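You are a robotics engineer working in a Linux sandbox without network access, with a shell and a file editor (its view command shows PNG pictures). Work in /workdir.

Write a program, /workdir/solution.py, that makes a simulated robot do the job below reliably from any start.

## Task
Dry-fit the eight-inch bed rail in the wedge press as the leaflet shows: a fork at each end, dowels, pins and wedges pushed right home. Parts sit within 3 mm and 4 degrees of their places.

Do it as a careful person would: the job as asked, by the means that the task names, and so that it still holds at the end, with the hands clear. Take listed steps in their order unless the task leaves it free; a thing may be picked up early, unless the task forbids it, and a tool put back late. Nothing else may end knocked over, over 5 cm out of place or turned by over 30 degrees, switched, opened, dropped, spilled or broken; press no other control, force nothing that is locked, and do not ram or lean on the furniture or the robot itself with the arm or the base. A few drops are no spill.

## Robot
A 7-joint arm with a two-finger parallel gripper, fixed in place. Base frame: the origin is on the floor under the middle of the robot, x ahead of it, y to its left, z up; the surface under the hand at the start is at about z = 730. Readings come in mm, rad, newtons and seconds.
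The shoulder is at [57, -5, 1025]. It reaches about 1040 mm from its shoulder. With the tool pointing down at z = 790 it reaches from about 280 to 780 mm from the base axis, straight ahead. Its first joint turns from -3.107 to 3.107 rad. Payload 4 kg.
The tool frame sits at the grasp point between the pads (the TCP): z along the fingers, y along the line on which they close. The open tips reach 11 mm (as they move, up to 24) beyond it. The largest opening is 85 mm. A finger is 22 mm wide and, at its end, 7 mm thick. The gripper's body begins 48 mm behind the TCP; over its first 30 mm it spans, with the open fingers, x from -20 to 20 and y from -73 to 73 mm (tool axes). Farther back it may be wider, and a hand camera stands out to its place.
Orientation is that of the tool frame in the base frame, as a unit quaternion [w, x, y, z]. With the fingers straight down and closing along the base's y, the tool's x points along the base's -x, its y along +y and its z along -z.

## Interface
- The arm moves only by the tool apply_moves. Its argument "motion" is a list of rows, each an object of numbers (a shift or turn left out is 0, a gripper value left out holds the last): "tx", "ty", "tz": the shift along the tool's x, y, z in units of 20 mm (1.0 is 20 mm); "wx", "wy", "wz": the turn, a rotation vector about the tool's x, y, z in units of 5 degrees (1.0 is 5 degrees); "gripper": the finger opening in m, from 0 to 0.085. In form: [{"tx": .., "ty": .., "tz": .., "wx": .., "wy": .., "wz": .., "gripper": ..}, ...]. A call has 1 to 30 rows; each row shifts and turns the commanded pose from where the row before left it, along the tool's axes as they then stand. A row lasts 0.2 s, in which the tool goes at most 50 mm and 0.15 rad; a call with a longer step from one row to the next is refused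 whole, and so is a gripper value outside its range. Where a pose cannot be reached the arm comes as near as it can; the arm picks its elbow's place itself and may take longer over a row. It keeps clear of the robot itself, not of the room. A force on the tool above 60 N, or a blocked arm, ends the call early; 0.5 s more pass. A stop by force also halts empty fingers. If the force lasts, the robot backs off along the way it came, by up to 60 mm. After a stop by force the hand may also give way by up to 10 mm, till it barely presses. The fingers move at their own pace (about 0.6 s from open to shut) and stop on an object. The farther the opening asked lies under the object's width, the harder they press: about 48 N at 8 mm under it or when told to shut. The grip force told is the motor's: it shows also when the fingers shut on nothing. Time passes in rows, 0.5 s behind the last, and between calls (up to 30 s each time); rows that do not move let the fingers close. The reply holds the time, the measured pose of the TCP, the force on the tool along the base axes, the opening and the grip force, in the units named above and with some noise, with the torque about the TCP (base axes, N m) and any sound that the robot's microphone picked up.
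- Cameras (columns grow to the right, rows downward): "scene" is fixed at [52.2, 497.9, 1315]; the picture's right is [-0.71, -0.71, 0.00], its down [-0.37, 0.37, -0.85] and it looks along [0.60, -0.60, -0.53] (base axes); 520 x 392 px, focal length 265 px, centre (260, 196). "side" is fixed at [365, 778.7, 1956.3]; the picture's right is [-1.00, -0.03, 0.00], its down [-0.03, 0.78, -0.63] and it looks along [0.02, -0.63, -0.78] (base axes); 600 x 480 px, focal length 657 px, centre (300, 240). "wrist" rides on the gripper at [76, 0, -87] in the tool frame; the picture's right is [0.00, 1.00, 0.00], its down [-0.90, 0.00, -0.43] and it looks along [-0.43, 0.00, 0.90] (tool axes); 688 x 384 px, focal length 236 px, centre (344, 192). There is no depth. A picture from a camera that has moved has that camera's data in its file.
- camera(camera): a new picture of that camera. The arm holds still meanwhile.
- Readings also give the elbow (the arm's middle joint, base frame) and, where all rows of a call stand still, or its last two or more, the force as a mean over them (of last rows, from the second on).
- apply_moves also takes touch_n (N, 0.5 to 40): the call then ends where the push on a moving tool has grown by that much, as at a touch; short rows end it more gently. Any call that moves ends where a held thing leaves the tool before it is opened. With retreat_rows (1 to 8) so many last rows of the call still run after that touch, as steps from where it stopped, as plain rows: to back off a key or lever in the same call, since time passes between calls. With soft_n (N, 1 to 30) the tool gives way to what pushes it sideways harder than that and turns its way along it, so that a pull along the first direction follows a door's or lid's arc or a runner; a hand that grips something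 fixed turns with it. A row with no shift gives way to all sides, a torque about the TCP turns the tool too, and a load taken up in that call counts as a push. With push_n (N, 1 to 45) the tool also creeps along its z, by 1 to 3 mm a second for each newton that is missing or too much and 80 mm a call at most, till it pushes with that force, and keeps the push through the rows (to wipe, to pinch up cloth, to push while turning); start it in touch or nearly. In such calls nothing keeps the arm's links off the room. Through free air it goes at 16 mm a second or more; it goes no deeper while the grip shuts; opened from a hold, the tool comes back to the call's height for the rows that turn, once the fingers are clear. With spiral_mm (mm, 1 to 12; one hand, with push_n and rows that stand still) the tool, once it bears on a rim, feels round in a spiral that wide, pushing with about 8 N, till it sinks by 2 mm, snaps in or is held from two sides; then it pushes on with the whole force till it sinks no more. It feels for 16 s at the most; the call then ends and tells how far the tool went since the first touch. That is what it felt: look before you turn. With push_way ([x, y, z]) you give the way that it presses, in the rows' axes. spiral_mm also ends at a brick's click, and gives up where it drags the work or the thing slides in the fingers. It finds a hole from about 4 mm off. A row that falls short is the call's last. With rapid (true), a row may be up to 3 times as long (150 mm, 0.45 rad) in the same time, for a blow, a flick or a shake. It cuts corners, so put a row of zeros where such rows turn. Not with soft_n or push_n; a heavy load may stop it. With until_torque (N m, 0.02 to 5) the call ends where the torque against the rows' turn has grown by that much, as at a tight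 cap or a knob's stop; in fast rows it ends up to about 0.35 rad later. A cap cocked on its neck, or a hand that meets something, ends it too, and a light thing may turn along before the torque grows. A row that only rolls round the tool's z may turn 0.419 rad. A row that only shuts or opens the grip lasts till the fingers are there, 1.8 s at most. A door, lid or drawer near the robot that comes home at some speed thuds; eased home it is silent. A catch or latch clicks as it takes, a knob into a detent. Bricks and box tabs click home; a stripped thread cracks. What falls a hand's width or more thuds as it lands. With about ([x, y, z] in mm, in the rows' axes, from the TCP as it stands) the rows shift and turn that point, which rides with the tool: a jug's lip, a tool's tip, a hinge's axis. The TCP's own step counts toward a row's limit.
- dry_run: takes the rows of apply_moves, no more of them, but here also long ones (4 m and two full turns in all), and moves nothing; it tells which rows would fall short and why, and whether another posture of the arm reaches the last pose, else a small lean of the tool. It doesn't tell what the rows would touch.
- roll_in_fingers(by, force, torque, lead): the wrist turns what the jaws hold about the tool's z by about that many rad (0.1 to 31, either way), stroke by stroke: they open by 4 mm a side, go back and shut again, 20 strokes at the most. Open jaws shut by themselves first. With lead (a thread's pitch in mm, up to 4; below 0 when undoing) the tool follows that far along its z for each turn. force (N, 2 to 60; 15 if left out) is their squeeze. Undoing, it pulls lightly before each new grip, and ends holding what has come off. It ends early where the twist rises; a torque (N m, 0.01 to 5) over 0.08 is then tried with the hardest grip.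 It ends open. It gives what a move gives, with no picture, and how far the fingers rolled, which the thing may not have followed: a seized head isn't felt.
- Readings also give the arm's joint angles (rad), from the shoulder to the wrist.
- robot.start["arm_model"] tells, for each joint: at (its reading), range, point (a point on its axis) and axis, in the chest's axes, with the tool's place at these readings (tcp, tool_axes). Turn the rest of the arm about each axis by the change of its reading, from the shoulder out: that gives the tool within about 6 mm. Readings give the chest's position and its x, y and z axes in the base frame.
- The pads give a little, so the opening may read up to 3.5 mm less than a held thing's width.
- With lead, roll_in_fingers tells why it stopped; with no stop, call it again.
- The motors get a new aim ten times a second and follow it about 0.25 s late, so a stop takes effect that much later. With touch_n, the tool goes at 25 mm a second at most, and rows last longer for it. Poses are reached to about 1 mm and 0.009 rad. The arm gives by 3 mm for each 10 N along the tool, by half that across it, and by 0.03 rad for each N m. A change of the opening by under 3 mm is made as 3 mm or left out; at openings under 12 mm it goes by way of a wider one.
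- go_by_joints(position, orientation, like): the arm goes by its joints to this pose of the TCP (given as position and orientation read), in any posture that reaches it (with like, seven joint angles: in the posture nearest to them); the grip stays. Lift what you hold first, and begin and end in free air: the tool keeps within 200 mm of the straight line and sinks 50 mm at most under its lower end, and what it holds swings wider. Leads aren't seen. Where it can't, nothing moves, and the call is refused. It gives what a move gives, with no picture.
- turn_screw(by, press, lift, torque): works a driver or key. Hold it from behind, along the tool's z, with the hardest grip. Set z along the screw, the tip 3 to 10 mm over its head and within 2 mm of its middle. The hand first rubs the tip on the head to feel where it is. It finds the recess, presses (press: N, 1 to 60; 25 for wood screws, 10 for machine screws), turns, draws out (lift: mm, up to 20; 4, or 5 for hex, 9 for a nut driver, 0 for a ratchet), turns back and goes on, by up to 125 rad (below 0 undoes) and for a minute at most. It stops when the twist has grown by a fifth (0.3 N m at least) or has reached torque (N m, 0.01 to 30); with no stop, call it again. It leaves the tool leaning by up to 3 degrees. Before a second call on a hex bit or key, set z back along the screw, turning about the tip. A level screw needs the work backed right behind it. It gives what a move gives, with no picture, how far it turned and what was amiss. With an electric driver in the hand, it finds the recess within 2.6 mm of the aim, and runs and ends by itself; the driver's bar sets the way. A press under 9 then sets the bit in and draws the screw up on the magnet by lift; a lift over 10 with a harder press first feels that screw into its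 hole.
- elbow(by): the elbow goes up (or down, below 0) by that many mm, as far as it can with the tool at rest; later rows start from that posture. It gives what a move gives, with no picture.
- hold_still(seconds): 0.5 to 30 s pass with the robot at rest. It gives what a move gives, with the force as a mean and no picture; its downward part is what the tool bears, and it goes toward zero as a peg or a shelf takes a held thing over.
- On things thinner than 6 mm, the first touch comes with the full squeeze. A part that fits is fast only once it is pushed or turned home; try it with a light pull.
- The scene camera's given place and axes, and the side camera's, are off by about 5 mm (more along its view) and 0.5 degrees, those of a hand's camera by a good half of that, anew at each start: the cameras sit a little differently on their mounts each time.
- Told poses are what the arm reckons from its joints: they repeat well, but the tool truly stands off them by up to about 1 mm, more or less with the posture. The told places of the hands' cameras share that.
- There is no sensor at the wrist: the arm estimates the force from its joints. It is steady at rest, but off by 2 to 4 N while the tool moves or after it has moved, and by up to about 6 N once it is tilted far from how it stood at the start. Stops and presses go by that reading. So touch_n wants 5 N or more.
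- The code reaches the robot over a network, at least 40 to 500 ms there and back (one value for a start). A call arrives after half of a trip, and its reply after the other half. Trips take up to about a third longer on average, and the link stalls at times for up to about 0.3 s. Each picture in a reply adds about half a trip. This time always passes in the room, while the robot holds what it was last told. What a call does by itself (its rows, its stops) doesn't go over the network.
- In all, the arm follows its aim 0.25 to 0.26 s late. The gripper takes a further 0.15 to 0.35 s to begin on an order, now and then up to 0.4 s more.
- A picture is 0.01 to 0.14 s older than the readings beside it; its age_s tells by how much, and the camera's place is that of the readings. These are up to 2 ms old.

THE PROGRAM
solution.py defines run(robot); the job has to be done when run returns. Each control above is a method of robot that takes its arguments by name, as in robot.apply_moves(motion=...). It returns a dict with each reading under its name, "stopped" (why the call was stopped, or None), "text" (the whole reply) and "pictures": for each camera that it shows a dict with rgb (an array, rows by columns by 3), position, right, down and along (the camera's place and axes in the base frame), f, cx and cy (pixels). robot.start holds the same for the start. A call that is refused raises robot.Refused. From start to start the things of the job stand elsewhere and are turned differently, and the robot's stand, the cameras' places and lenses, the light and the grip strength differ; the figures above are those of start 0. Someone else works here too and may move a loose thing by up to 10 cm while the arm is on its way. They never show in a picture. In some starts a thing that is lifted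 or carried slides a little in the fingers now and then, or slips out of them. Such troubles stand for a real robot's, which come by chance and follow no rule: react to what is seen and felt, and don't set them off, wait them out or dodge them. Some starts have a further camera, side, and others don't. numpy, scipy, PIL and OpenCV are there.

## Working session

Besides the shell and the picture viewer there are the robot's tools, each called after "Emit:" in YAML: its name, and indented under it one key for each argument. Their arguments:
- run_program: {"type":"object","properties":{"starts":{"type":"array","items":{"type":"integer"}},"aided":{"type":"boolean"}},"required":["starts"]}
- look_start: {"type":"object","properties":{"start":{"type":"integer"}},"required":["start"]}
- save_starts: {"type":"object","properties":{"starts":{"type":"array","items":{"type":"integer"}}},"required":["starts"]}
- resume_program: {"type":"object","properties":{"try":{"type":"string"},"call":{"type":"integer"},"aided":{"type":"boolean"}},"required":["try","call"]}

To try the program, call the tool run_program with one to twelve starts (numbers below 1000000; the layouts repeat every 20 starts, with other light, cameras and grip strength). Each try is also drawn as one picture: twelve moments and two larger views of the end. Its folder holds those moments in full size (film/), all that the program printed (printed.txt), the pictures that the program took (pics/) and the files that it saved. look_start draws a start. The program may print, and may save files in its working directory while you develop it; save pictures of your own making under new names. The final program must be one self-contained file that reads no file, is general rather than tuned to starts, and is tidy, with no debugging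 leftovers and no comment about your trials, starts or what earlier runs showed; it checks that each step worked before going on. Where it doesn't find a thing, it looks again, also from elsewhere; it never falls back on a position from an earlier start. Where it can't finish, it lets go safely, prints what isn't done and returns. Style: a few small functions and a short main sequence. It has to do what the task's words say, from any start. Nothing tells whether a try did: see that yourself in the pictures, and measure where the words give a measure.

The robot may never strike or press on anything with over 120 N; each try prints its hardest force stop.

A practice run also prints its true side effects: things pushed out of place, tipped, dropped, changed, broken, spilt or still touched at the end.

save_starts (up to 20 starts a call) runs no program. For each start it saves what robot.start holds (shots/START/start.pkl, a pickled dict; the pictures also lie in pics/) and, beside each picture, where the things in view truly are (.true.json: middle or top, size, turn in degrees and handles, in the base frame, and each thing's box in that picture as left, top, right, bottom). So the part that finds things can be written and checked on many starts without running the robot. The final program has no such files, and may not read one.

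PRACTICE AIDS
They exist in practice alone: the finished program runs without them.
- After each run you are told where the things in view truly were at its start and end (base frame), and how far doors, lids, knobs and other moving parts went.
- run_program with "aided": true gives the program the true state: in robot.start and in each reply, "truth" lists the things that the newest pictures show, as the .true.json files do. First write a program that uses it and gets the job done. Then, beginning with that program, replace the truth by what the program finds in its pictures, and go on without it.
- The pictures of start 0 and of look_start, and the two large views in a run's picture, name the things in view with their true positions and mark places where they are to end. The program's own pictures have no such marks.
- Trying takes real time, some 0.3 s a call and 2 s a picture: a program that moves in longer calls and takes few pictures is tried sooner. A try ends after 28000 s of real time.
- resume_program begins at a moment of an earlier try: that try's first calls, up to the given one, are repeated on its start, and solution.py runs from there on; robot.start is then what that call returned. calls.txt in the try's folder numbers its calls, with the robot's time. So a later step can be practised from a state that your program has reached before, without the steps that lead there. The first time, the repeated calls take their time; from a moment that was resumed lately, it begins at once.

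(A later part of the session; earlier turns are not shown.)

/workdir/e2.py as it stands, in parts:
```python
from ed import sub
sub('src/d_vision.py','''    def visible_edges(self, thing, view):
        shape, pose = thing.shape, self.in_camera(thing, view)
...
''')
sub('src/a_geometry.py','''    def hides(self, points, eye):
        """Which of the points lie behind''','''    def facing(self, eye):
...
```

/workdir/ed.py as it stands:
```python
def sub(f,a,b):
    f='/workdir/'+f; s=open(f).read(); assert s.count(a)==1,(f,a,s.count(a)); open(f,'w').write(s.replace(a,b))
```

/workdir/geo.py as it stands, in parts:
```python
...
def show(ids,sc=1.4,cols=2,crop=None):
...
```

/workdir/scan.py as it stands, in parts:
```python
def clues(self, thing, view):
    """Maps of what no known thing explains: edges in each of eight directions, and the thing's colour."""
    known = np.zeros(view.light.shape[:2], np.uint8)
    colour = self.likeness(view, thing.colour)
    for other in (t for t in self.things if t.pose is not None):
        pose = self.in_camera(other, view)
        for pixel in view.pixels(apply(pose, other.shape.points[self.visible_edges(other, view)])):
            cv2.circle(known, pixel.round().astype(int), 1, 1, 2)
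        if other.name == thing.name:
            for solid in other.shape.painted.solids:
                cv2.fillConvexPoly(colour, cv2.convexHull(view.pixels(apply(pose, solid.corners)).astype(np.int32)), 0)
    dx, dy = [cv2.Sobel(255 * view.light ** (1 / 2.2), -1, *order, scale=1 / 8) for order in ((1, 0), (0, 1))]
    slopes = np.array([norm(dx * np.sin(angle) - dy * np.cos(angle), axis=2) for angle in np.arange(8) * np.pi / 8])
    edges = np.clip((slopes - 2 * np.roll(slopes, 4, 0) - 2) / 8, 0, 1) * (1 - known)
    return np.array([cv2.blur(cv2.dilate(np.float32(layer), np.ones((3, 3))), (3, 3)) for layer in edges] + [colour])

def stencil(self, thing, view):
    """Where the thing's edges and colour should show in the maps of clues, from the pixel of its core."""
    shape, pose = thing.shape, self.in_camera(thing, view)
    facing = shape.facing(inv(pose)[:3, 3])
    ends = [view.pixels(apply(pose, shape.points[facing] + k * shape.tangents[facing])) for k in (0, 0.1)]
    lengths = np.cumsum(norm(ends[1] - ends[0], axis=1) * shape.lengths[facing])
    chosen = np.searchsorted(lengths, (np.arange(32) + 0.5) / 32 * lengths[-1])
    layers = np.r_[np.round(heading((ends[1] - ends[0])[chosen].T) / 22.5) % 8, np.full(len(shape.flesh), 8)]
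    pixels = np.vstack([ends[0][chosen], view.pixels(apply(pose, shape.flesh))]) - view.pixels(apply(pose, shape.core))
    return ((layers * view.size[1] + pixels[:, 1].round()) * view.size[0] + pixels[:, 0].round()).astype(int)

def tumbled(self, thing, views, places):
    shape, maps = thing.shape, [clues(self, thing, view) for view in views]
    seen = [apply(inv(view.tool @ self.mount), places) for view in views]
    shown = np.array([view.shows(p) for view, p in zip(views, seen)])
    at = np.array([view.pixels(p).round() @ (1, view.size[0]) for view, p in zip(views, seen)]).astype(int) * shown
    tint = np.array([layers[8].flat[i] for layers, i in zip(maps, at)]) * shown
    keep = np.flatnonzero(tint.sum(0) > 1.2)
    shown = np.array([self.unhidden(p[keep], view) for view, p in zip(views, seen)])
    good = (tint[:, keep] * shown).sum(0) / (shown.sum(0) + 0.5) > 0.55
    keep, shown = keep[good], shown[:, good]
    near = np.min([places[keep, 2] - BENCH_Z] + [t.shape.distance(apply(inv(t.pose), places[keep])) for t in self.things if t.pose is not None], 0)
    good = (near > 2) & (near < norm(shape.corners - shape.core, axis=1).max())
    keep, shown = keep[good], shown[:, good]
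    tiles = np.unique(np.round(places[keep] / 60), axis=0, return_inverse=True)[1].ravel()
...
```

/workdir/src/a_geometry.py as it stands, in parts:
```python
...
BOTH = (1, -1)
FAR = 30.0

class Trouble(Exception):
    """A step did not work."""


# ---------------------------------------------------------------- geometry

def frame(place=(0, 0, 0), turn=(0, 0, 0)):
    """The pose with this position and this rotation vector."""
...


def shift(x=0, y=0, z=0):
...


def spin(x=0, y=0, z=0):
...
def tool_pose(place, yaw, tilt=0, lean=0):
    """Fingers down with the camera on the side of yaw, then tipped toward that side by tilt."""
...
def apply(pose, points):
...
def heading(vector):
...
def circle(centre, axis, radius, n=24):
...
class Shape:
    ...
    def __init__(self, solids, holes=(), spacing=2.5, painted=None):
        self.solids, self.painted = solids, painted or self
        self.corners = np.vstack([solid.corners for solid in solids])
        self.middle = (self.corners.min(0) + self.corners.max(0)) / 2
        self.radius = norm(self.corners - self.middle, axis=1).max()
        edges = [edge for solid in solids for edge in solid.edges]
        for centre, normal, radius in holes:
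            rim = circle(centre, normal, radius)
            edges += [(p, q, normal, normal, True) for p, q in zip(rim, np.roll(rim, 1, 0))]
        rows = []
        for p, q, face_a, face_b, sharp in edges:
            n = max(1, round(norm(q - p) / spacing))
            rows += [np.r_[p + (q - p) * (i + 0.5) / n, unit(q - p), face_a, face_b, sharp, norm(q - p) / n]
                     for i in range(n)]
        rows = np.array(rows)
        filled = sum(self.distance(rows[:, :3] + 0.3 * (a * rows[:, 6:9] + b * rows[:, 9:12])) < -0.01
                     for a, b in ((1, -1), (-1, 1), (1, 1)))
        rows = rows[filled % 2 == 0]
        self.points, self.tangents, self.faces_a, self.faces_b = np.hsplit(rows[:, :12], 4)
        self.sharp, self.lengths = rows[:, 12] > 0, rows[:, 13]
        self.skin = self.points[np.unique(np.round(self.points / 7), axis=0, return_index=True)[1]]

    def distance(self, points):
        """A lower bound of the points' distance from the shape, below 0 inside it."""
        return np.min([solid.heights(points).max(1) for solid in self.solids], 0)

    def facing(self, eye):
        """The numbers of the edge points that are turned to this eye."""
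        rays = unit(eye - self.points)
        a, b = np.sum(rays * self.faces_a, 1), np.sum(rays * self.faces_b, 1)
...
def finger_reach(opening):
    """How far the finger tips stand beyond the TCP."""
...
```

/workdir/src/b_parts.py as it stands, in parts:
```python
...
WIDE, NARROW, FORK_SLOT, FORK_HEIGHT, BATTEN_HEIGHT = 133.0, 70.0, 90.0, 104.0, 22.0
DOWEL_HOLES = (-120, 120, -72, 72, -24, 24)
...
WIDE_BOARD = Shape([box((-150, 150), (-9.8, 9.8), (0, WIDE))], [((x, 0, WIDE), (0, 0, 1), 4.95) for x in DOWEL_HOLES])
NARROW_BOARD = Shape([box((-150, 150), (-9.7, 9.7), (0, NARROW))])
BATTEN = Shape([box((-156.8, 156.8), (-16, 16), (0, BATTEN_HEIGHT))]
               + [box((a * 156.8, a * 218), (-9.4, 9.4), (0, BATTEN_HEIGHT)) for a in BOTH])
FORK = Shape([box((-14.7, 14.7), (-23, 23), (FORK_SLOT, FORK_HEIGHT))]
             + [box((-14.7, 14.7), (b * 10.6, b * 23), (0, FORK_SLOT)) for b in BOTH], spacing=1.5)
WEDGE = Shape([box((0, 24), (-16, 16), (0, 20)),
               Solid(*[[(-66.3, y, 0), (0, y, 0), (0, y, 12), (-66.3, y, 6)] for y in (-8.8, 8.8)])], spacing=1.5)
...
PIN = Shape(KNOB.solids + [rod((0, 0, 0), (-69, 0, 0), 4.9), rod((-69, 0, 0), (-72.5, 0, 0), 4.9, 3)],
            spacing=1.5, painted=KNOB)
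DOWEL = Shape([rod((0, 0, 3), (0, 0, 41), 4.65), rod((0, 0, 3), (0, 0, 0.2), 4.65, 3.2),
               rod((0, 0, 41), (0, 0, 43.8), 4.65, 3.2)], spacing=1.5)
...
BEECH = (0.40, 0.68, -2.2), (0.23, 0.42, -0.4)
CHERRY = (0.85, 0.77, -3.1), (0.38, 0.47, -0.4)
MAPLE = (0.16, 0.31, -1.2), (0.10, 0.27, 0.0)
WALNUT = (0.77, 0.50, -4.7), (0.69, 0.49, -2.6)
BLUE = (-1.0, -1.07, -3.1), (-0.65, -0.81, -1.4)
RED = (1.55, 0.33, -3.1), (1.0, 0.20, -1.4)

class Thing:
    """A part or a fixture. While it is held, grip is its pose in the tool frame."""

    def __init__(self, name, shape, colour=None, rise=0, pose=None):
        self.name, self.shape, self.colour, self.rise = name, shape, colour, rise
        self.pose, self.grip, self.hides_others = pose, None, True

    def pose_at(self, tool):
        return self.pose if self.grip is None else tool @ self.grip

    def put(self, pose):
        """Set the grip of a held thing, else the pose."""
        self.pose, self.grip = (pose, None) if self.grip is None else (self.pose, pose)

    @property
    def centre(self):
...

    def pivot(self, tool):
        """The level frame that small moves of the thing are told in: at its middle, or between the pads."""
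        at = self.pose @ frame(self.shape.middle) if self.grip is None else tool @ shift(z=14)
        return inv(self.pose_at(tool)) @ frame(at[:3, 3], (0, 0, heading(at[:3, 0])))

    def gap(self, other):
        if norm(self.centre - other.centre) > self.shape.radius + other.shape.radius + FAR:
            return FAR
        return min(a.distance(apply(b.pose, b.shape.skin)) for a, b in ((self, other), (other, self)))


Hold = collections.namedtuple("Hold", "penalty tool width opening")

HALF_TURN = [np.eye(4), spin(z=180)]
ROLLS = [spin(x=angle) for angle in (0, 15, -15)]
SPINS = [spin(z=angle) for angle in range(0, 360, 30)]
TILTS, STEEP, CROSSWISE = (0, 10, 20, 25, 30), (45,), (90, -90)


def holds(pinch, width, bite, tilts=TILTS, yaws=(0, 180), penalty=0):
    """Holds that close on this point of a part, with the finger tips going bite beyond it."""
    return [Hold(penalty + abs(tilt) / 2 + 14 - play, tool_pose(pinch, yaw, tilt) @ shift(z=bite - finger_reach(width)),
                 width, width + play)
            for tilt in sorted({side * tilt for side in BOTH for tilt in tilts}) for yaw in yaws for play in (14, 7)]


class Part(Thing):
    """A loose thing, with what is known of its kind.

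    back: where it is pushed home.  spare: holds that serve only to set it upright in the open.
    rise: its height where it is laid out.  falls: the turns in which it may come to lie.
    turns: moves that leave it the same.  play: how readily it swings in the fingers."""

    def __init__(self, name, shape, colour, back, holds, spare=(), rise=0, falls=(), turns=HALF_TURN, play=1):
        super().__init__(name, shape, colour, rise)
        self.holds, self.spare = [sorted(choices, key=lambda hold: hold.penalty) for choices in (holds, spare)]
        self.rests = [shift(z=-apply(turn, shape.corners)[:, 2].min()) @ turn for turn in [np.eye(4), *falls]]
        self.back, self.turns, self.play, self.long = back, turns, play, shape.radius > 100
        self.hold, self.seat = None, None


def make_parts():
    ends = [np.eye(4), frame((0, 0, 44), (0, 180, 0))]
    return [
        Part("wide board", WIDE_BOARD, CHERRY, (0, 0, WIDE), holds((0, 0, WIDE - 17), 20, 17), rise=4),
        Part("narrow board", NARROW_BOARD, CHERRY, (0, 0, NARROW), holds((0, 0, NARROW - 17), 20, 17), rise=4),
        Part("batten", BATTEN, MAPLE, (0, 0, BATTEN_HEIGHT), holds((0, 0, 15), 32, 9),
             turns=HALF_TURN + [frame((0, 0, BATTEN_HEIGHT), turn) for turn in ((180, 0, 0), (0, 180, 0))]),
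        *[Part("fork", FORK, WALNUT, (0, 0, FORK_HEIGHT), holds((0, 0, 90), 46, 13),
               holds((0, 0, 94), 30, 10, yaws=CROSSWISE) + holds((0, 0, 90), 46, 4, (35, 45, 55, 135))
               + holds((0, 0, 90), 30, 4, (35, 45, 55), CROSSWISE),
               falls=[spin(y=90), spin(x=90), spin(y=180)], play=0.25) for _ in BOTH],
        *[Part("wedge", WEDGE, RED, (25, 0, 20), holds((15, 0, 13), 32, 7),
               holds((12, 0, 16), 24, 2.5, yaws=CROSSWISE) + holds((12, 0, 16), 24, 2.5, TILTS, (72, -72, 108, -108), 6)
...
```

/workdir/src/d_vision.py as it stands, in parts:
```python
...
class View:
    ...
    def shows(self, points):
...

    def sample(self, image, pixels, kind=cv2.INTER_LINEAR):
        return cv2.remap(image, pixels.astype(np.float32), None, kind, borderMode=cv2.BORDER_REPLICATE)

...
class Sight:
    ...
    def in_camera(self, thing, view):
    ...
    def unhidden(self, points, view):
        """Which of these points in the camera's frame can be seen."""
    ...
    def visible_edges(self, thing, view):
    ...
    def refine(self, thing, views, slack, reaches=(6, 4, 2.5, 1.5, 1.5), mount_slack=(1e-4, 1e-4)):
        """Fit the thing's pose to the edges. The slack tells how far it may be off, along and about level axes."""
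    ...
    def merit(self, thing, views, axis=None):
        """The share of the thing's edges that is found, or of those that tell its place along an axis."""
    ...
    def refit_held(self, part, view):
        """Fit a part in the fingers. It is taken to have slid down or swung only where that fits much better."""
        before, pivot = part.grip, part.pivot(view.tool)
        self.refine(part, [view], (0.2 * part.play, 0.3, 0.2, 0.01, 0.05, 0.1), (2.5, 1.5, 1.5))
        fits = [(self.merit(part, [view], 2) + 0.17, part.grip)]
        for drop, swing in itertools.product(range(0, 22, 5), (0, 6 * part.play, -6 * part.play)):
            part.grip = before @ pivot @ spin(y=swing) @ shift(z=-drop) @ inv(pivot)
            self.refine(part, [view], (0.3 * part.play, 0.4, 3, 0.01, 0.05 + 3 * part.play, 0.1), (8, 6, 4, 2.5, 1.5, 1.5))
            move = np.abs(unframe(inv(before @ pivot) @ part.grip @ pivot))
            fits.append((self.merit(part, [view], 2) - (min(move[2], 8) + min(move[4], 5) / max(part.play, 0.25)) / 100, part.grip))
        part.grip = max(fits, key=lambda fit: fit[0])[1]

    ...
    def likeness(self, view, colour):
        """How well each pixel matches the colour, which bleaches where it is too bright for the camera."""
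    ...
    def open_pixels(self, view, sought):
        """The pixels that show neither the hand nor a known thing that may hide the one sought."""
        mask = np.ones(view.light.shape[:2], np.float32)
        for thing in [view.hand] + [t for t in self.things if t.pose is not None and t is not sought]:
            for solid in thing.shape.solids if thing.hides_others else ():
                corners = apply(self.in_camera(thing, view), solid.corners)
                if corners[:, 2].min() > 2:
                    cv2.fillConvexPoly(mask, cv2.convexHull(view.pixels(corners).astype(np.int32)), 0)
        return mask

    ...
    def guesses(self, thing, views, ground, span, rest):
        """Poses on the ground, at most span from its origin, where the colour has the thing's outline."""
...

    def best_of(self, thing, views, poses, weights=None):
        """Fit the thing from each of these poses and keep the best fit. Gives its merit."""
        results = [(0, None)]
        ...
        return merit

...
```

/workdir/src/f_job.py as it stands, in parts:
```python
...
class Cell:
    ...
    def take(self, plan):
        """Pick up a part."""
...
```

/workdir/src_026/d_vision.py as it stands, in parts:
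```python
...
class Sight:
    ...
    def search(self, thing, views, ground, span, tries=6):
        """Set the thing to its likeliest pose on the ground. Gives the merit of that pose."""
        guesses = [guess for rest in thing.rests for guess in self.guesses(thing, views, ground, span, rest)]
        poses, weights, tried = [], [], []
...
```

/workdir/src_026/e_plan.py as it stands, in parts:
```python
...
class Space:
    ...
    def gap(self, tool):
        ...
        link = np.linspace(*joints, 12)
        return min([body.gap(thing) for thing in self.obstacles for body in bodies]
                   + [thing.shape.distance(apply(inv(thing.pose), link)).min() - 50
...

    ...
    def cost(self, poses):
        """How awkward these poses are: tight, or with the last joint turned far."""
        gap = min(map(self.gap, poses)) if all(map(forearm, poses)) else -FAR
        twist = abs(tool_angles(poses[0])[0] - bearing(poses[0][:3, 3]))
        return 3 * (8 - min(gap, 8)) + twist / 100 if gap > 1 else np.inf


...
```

```bash
cd /workdir; rm -rf src_027; cp -r src src_027; cat > e3.py <<'E'
from ed import sub
def between(f,a,b,new):
    f='/workdir/'+f; s=open(f).read(); i=s.index(a); j=s.index(b,i) if b else len(s); open(f,'w').write(s[:i]+new+s[j:])
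# geometry
sub('src/a_geometry.py','''        self.skin = self.points[np.unique(np.round(self.points / 7), axis=0, return_index=True)[1]]
''','''        self.skin = self.points[np.unique(np.round(self.points / 7), axis=0, return_index=True)[1]]
        self.core = solids[0].corners.mean(0)

    @functools.cached_property
    def flesh(self):
        """Some points that lie well inside the painted body."""
        points = np.random.default_rng(0).uniform(self.corners.min(0), self.corners.max(0), (900, 3))
        return points[self.painted.distance(points) < -1][:20]
''')
sub('src/a_geometry.py','''class Trouble(Exception):
    """A step did not work."""
''','''class Trouble(Exception):
    """A step did not work, and may be tried again."""


class Stuck(Exception):
    """The job can't be finished."""
''')
# parts
between('src/b_parts.py','class Thing:','    def pose_at','''class Thing:
    """A part or a fixture. While it is held, grip is its pose in the tool frame."""

    def __init__(self, name, shape, colour=None, rise=0, pose=None):
        self.name, self.shape, self.colour, self.rests = name, shape, colour, [shift(z=rise)]
        self.pose, self.grip, self.hides_others = pose, None, True

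''')
between('src/b_parts.py','    def pivot(','Hold = ','''    def pivot(self, tool):
        """The level frame that small moves of the thing are told in: at its middle, or between the pads."""
        at = self.pose @ frame(self.shape.middle) if self.grip is None else tool @ shift(z=14)
        return inv(self.pose_at(tool)) @ frame(at[:3, 3], (0, 0, heading(at[:3, 1]) - 90))

    def gap(self, *others):
        """The least distance from the other things, up to FAR."""
        near = [t for t in others if norm(self.centre - t.centre) < self.shape.radius + t.shape.radius + FAR]
        return min((a.distance(apply(b.pose, b.shape.skin)) for t in near for a, b in ((self, t), (t, self))),
                   default=FAR)


''')
between('src/b_parts.py','HALF_TURN = ',None,'''HALF_TURN = [np.eye(4), spin(z=180)]
ROLLS = [spin(x=angle) for angle in (0, 15, -15)]
SPINS = [spin(z=angle) for angle in range(0, 360, 30)]
LENGTHWISE, CROSSWISE = (0, 180), (90, -90)


def holds(pinch, width, bite, yaws=LENGTHWISE, penalty=0):
    """Holds from above that close on this point of a part, with the finger tips going bite beyond it."""
    return [Hold(penalty + abs(tilt) / 2 + 14 - play,
                 tool_pose(pinch, yaw, tilt) @ shift(z=bite - finger_reach(width)), width, width + play)
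            for tilt in (-30, -25, -20, -10, 0, 10, 20, 25, 30) for yaw in yaws for play in (14, 7)]


def holds_all_round(pinch, width, yaws=LENGTHWISE, bites=(12, 7, 3)):
    """Holds from all sides that close on this point of a part, with the pads' middles or their corners."""
    spots = [(0, bite) for bite in bites] + [(side * 8.9, 2.2) for side in BOTH]
    return [Hold(26 - bite - play + abs(aside) / 3,
                 tool_pose(pinch, yaw, tilt) @ shift(aside, 0, bite - finger_reach(width)), width, width + play)
            for tilt in range(-180, 180, 15) for yaw in yaws for play in (14, 7) for aside, bite in spots]


class Part(Thing):
    """A loose thing, with what is known of its kind.

    back: where it is pushed home.  spare: holds that serve only to set it down in the open.
    rise: its height where it is laid out.  falls: the turns in which it may come to lie.
    turns: moves that leave it the same.  axis: that of a round part.  play: how readily it swings in the fingers."""

    def __init__(self, name, shape, colour, back, holds, spare=(), rise=0, falls=(), turns=HALF_TURN,
                 axis=(0, 0, 0), play=1):
        super().__init__(name, shape, colour, rise)
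        self.holds, self.spare = [sorted(choices, key=lambda hold: hold.penalty) for choices in (holds, spare)]
        self.lies = [shift(z=-apply(turn, shape.corners)[:, 2].min()) @ turn for turn in [np.eye(4), *falls]]
        self.back, self.turns, self.axis, self.play, self.long = back, turns, np.array(axis), play, shape.radius > 100
        self.hold, self.seat, self.origin, self.lost = None, None, None, False

    def lay(self):
        """Take out the roll of a round part, and lay the part flat on a side that it nearly lies on."""
        pose = max((self.pose @ spin(*self.axis * angle) for angle in range(360)), key=lambda p: p[2, 2] - p[2, 0])
        up = max(((pose @ turn)[:3, :3] @ rest[2, :3] for turn in self.turns for rest in self.lies), key=lambda v: v[2])
        middle = frame(self.centre)
        self.pose = middle @ spin(*np.degrees(np.cross(up, (0, 0, 1))) * (up[2] > 0.993)) @ inv(middle) @ pose


def make_parts():
    ends = [np.eye(4), frame((0, 0, 44), (0, 180, 0))]
    flips = [frame((0, 0, BATTEN_HEIGHT), turn) for turn in ((180, 0, 0), (0, 180, 0))]
    kinds = {
        Part("wide board", WIDE_BOARD, CHERRY, (0, 0, WIDE), holds((0, 0, WIDE - 17), 20, 17), rise=4): 1,
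        Part("narrow board", NARROW_BOARD, CHERRY, (0, 0, NARROW), holds((0, 0, NARROW - 17), 20, 17), rise=4): 1,
        Part("batten", BATTEN, MAPLE, (0, 0, BATTEN_HEIGHT), holds((0, 0, 15), 32, 9), turns=HALF_TURN + flips): 1,
        Part("fork", FORK, WALNUT, (0, 0, FORK_HEIGHT), holds((0, 0, 90), 46, 13),
             holds_all_round((0, 0, 90), 46) + holds_all_round((0, 0, 45), 46)
             + holds_all_round((0, 0, 95), 30, CROSSWISE),
             falls=[spin(y=90), spin(x=90), spin(y=180)], play=0.25): 2,
        Part("wedge", WEDGE, RED, (25, 0, 20), holds((15, 0, 13), 32, 7),
             holds((12, 0, 16), 24, 2.5, CROSSWISE) + holds((12, 0, 16), 24, 2.5, (72, -72, 108, -108), 6)
             + holds_all_round((12, 0, 10), 32, bites=(7, 3)) + holds_all_round((12, 0, 16), 24, CROSSWISE, (3,)),
             falls=[spin(y=90), spin(y=-6.2) @ spin(x=90), spin(y=-6.2) @ spin(x=-90), spin(y=-12) @ spin(x=180)],
             turns=[np.eye(4)], play=0.25): 2,
        Part("pin", PIN, BLUE, (23.2, 0, 10.7), holds((14, 0, 0), 22, 10) + holds((14, 0, 0), 22, 4.5, penalty=25),
             holds_all_round((11, 0, 0), 22, bites=(7, 3)) + holds_all_round((-25, 0, 0), 10, bites=(3,)),
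             rise=25, falls=[spin(y=-4.8)], turns=ROLLS, axis=(1, 0, 0), play=0.25): 2,
        Part("dowel", DOWEL, BEECH, (0, 0, 44), holds((0, 0, 33), 10, 10),
             holds_all_round((0, 0, 24), 10, bites=(7, 3)),
             rise=4, falls=[spin(y=90)], turns=[end @ turn for end in ends for turn in SPINS],
             axis=(0, 0, 1), play=0.01): len(DOWEL_HOLES)}
    return [copy.copy(part) for part, count in kinds.items() for _ in range(count)]
''')
# vision
sub('src/d_vision.py','''self.refine(part, [view], (0.3 * part.play, 0.4, 3, 0.01, 0.05 + 3 * part.play, 0.1), (8, 6, 4, 2.5, 1.5, 1.5))''',
 '''slack = 0.3 if part.long else 8 * part.play, 0.4, 3, 0.01, 0.05 + 3 * part.play, 0.1
            self.refine(part, [view], slack, (8, 6, 4, 2.5, 1.5, 1.5))''')
between('src/d_vision.py','    def best_of(',None,'''    def clues(self, thing, view):
        """Maps of what no known thing explains: edges in each of eight directions, and the thing's colour."""
        known, colour = np.zeros(view.light.shape[:2], np.uint8), self.likeness(view, thing.colour)
        for other in (t for t in self.things if t.pose is not None and t is not thing):
            pose = self.in_camera(other, view)
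            for pixel in view.pixels(apply(pose, other.shape.points[self.visible_edges(other, view)])):
                cv2.circle(known, pixel.round().astype(int), 1, 1, 2)
            if other.name == thing.name:
                view.blank(colour, other.shape.painted, pose)
        dx, dy = [cv2.Sobel(255 * view.light ** (1 / 2.2), -1, *order, scale=1 / 8) for order in ((1, 0), (0, 1))]
        slopes = np.array([norm(dx * np.sin(angle) - dy * np.cos(angle), axis=2) for angle in np.arange(8) * np.pi / 8])
        edges = np.float32(np.clip((slopes - 2 * np.roll(slopes, 4, 0) - 2) / 8, 0, 1) * (1 - known))
        return np.array([cv2.blur(cv2.dilate(layer, np.ones((3, 3))), (3, 3)) for layer in edges] + [colour])

    def stencil(self, thing, view):
        """Where 32 edge points and the flesh of the thing lie in the maps of clues, counted from its core."""
        shape, pose = thing.shape, self.in_camera(thing, view)
        facing = shape.facing(inv(pose)[:3, 3])
        a, b = [view.pixels(apply(pose, shape.points[facing] + k * shape.tangents[facing])) for k in (0, 0.1)]
        lengths = np.cumsum(norm(b - a, axis=1) * shape.lengths[facing])
        chosen = np.searchsorted(lengths, (np.arange(32) + 0.5) / 32 * lengths[-1])
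        layers = np.r_[np.round(heading((b - a)[chosen].T) / 22.5) % 8, np.full(len(shape.flesh), 8)]
        pixels = np.vstack([a[chosen], view.pixels(apply(pose, shape.flesh))]) - view.pixels(apply(pose, shape.core))
        return layers.astype(int) * view.size.prod() + view.index(pixels)

    def tumbled(self, part, views, places):
        """Poses in any turn, with the part's core at one of the places, where its colour and edges show."""
        maps, found = [self.clues(part, view) for view in views], []
        seen = [apply(inv(view.tool @ self.mount), places) for view in views]
        at = np.array([view.index(view.pixels(points)) * view.shows(points) for view, points in zip(views, seen)])
        tint = np.array([layers[8].flat[index] * (index > 0) for layers, index in zip(maps, at)])
        keep = np.flatnonzero(tint.sum(0) > 1.2)
        weights = np.array([self.unhidden(points[keep], view) for view, points in zip(views, seen)])
        weights = weights / (weights.sum(0) + 0.5)
        tinted = np.sum(tint[:, keep] * weights, 0) > 0.55
        keep, weights = keep[tinted], weights[:, tinted]
        tiles = np.round(places[keep] / 60) @ (1, 100, 10000)
        turns = np.random.default_rng(0).normal(size=(int(part.shape.radius ** 2 / (4 if part.axis.any() else 2)), 4))
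        for tile, turn in itertools.product(set(tiles), Rotation.from_quat(turns).as_rotvec(degrees=True)):
            some, rest, score = keep[tiles == tile], spin(*turn) @ frame(-part.shape.core), 0
            part.pose = frame(places[some].mean(0)) @ rest
            for view, layers, index, weight in zip(views, maps, at, weights[:, tiles == tile]):
                if weight.any():
                    hits = layers.take(index[some, None] + self.stencil(part, view), mode="clip")
                    score = score + weight * hits[:, :32].mean(1) * hits[:, 32:].mean(1)
            found.append((score.max(), frame(places[some[score.argmax()]]) @ rest))
        return found

    def ranked(self, thing, views, guesses, slack=(10, 10, 2, 0.03, 0.03, 10), tries=6):
        """Fit the thing from the best of these guesses that differ. Gives merits and poses, the best first."""
        fits, tried = [], []
        for score, thing.pose in sorted(guesses, key=lambda guess: -guess[0]):
            corners = apply(thing.pose, thing.shape.corners)
            if all(norm(corners[:, None] - other, axis=2).min(1).max() > 6 + thing.shape.radius / 8 for other in tried):
                self.refine(thing, views, slack, (8, 6, 5, 4, 3, 2.5, 1.5, 1.5))
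                fits.append((score ** 0.25 * self.merit(thing, views), thing.pose))
                tried.append(corners)
            if len(fits) == tries:
                break
        return sorted(fits, key=lambda fit: -fit[0])

    def search(self, thing, views, ground, span):
        """Set the thing to its likeliest pose as it is laid out on the ground. Gives the merit of that pose."""
        fits = self.ranked(thing, views, self.guesses(thing, views, ground, span, thing.rests[0]))
        merit, thing.pose = fits[0] if fits else (0, None)
        return merit

    def fit_freely(self, part, views):
        """Fit a part that may lie in any way. Gives the merit of the fit."""
        self.refine(part, views, (5, 5, 5, 10, 10, 10), (8, 6, 4, 3, 2.5, 1.5, 1.5))
        part.lay()
        self.refine(part, views, (5, 5, 5, 0.03, 0.03, 10), (3, 2, 1.5))
        return self.merit(part, views)
''')
sub('src/d_vision.py','''    def sample(self, image''','''    def index(self, pixels):
        return pixels.round().astype(int) @ (1, self.size[0])

    def blank(self, image, shape, pose):
        """Clear the pixels of a shape that has this pose in the camera's frame."""
        for corners in (apply(pose, solid.corners) for solid in shape.solids):
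            if corners[:, 2].min() > 2:
                cv2.fillConvexPoly(image, cv2.convexHull(self.pixels(corners).astype(np.int32)), 0)

    def sample(self, image''')
sub('src/d_vision.py','''            for solid in thing.shape.solids if thing.hides_others else ():
                corners = apply(self.in_camera(thing, view), solid.corners)
                if corners[:, 2].min() > 2:
                    cv2.fillConvexPoly(mask, cv2.convexHull(view.pixels(corners).astype(np.int32)), 0)
''','''            if thing.hides_others:
                view.blank(mask, thing.shape, self.in_camera(thing, view))
''')
sub('src/b_parts.py','self.name, self.shape, self.colour, self.rests = name, shape, colour, [shift(z=rise)]','self.name, self.shape, self.colour, self.rest = name, shape, colour, shift(z=rise)')
sub('src/d_vision.py','thing.rests[0]','thing.rest')
sub('src/e_plan.py','''        return min([body.gap(thing) for thing in self.obstacles for body in bodies]''','''        return min([body.gap(*self.obstacles) for body in bodies]''')
sub('src/e_plan.py','''        """How awkward these poses are: tight, or with the last joint turned far."""''','''        """How awkward these poses are: tight, steep, or with the last joint turned far."""''')
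sub('src/e_plan.py','''        return 3 * (8 - min(gap, 8)) + twist / 100 if gap > 1 else np.inf''','''        steepness = max(0, np.degrees(np.arccos(np.clip(-poses[0][2, 2], -1, 1))) - 35)
        return 3 * (8 - min(gap, 8)) + steepness / 3 + twist / 100 if gap > 1 else np.inf''')
E
python e3.py; grep -n "rests\|\.rise" src/*.py
```

```text
src/f_job.py:162:        merit = self.sight.search(part, views, frame(place), (170 + part.shape.radius,) * 2, part.rests + [shift(z=part.rise)])
src/f_job.py:200:        for rest in part.rests[:2]:
```

```bash
cd /workdir; cat runs/02[78]*/log.txt | grep "^  found" | sed 's/\[.*//' | awk '{m=$NF; $NF=""; $1=""; a[$0]=a[$0]" "m} END{for(k in a) print k,a[k]}'; grep -h "^sharp" runs/027*/log.txt; cat runs/027*/log.txt | grep "sees" | sed 's/\[.*//' | awk '{m=$NF; $NF=""; $1="";$2=""; if(!($0 in a)||m<a[$0])a[$0]=m} END{for(k in a) print "min sees",k,a[k]}'
```

```text
 fork   0.88 0.89 0.88 0.88 0.82 0.77 0.85 0.74 0.81 0.82 0.89 0.86 0.88 0.84 0.88 0.85
 batten   1.0 0.98 0.95 0.91 0.92 0.98 0.94 0.94
 pin   0.75 0.71 0.68 0.66 0.69 0.63 0.7 0.67 0.73 0.71 0.75 0.67 0.68 0.66 0.76 0.72
 narrow board   0.94 0.93 0.87 0.88 0.89 0.88 0.86 0.89
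 dowel block   0.95 0.95 0.89 0.95 0.91 0.93 0.91 0.91
 pin cradle   0.84 0.85 0.8 0.81 0.8 0.85 0.88 0.81
 wide board   0.83 0.8 0.86 0.85 0.81 0.82 0.88 0.77
 wedge   0.89 0.88 0.89 0.86 0.86 0.86 0.88 0.86 0.87 0.86 0.87 0.84 0.87 0.86 0.89 0.88
sharp 0.9029243275241953
sharp 0.8622106908703723
sharp 0.8712839890992687
sharp 0.8978211146690467
min sees   wedge  0.82
min sees   batten  0.77
min sees   fork  0.74
min sees   wide board  0.52
min sees   pin  0.68
min sees   narrow board  0.62
min sees   dowel  0.5
```

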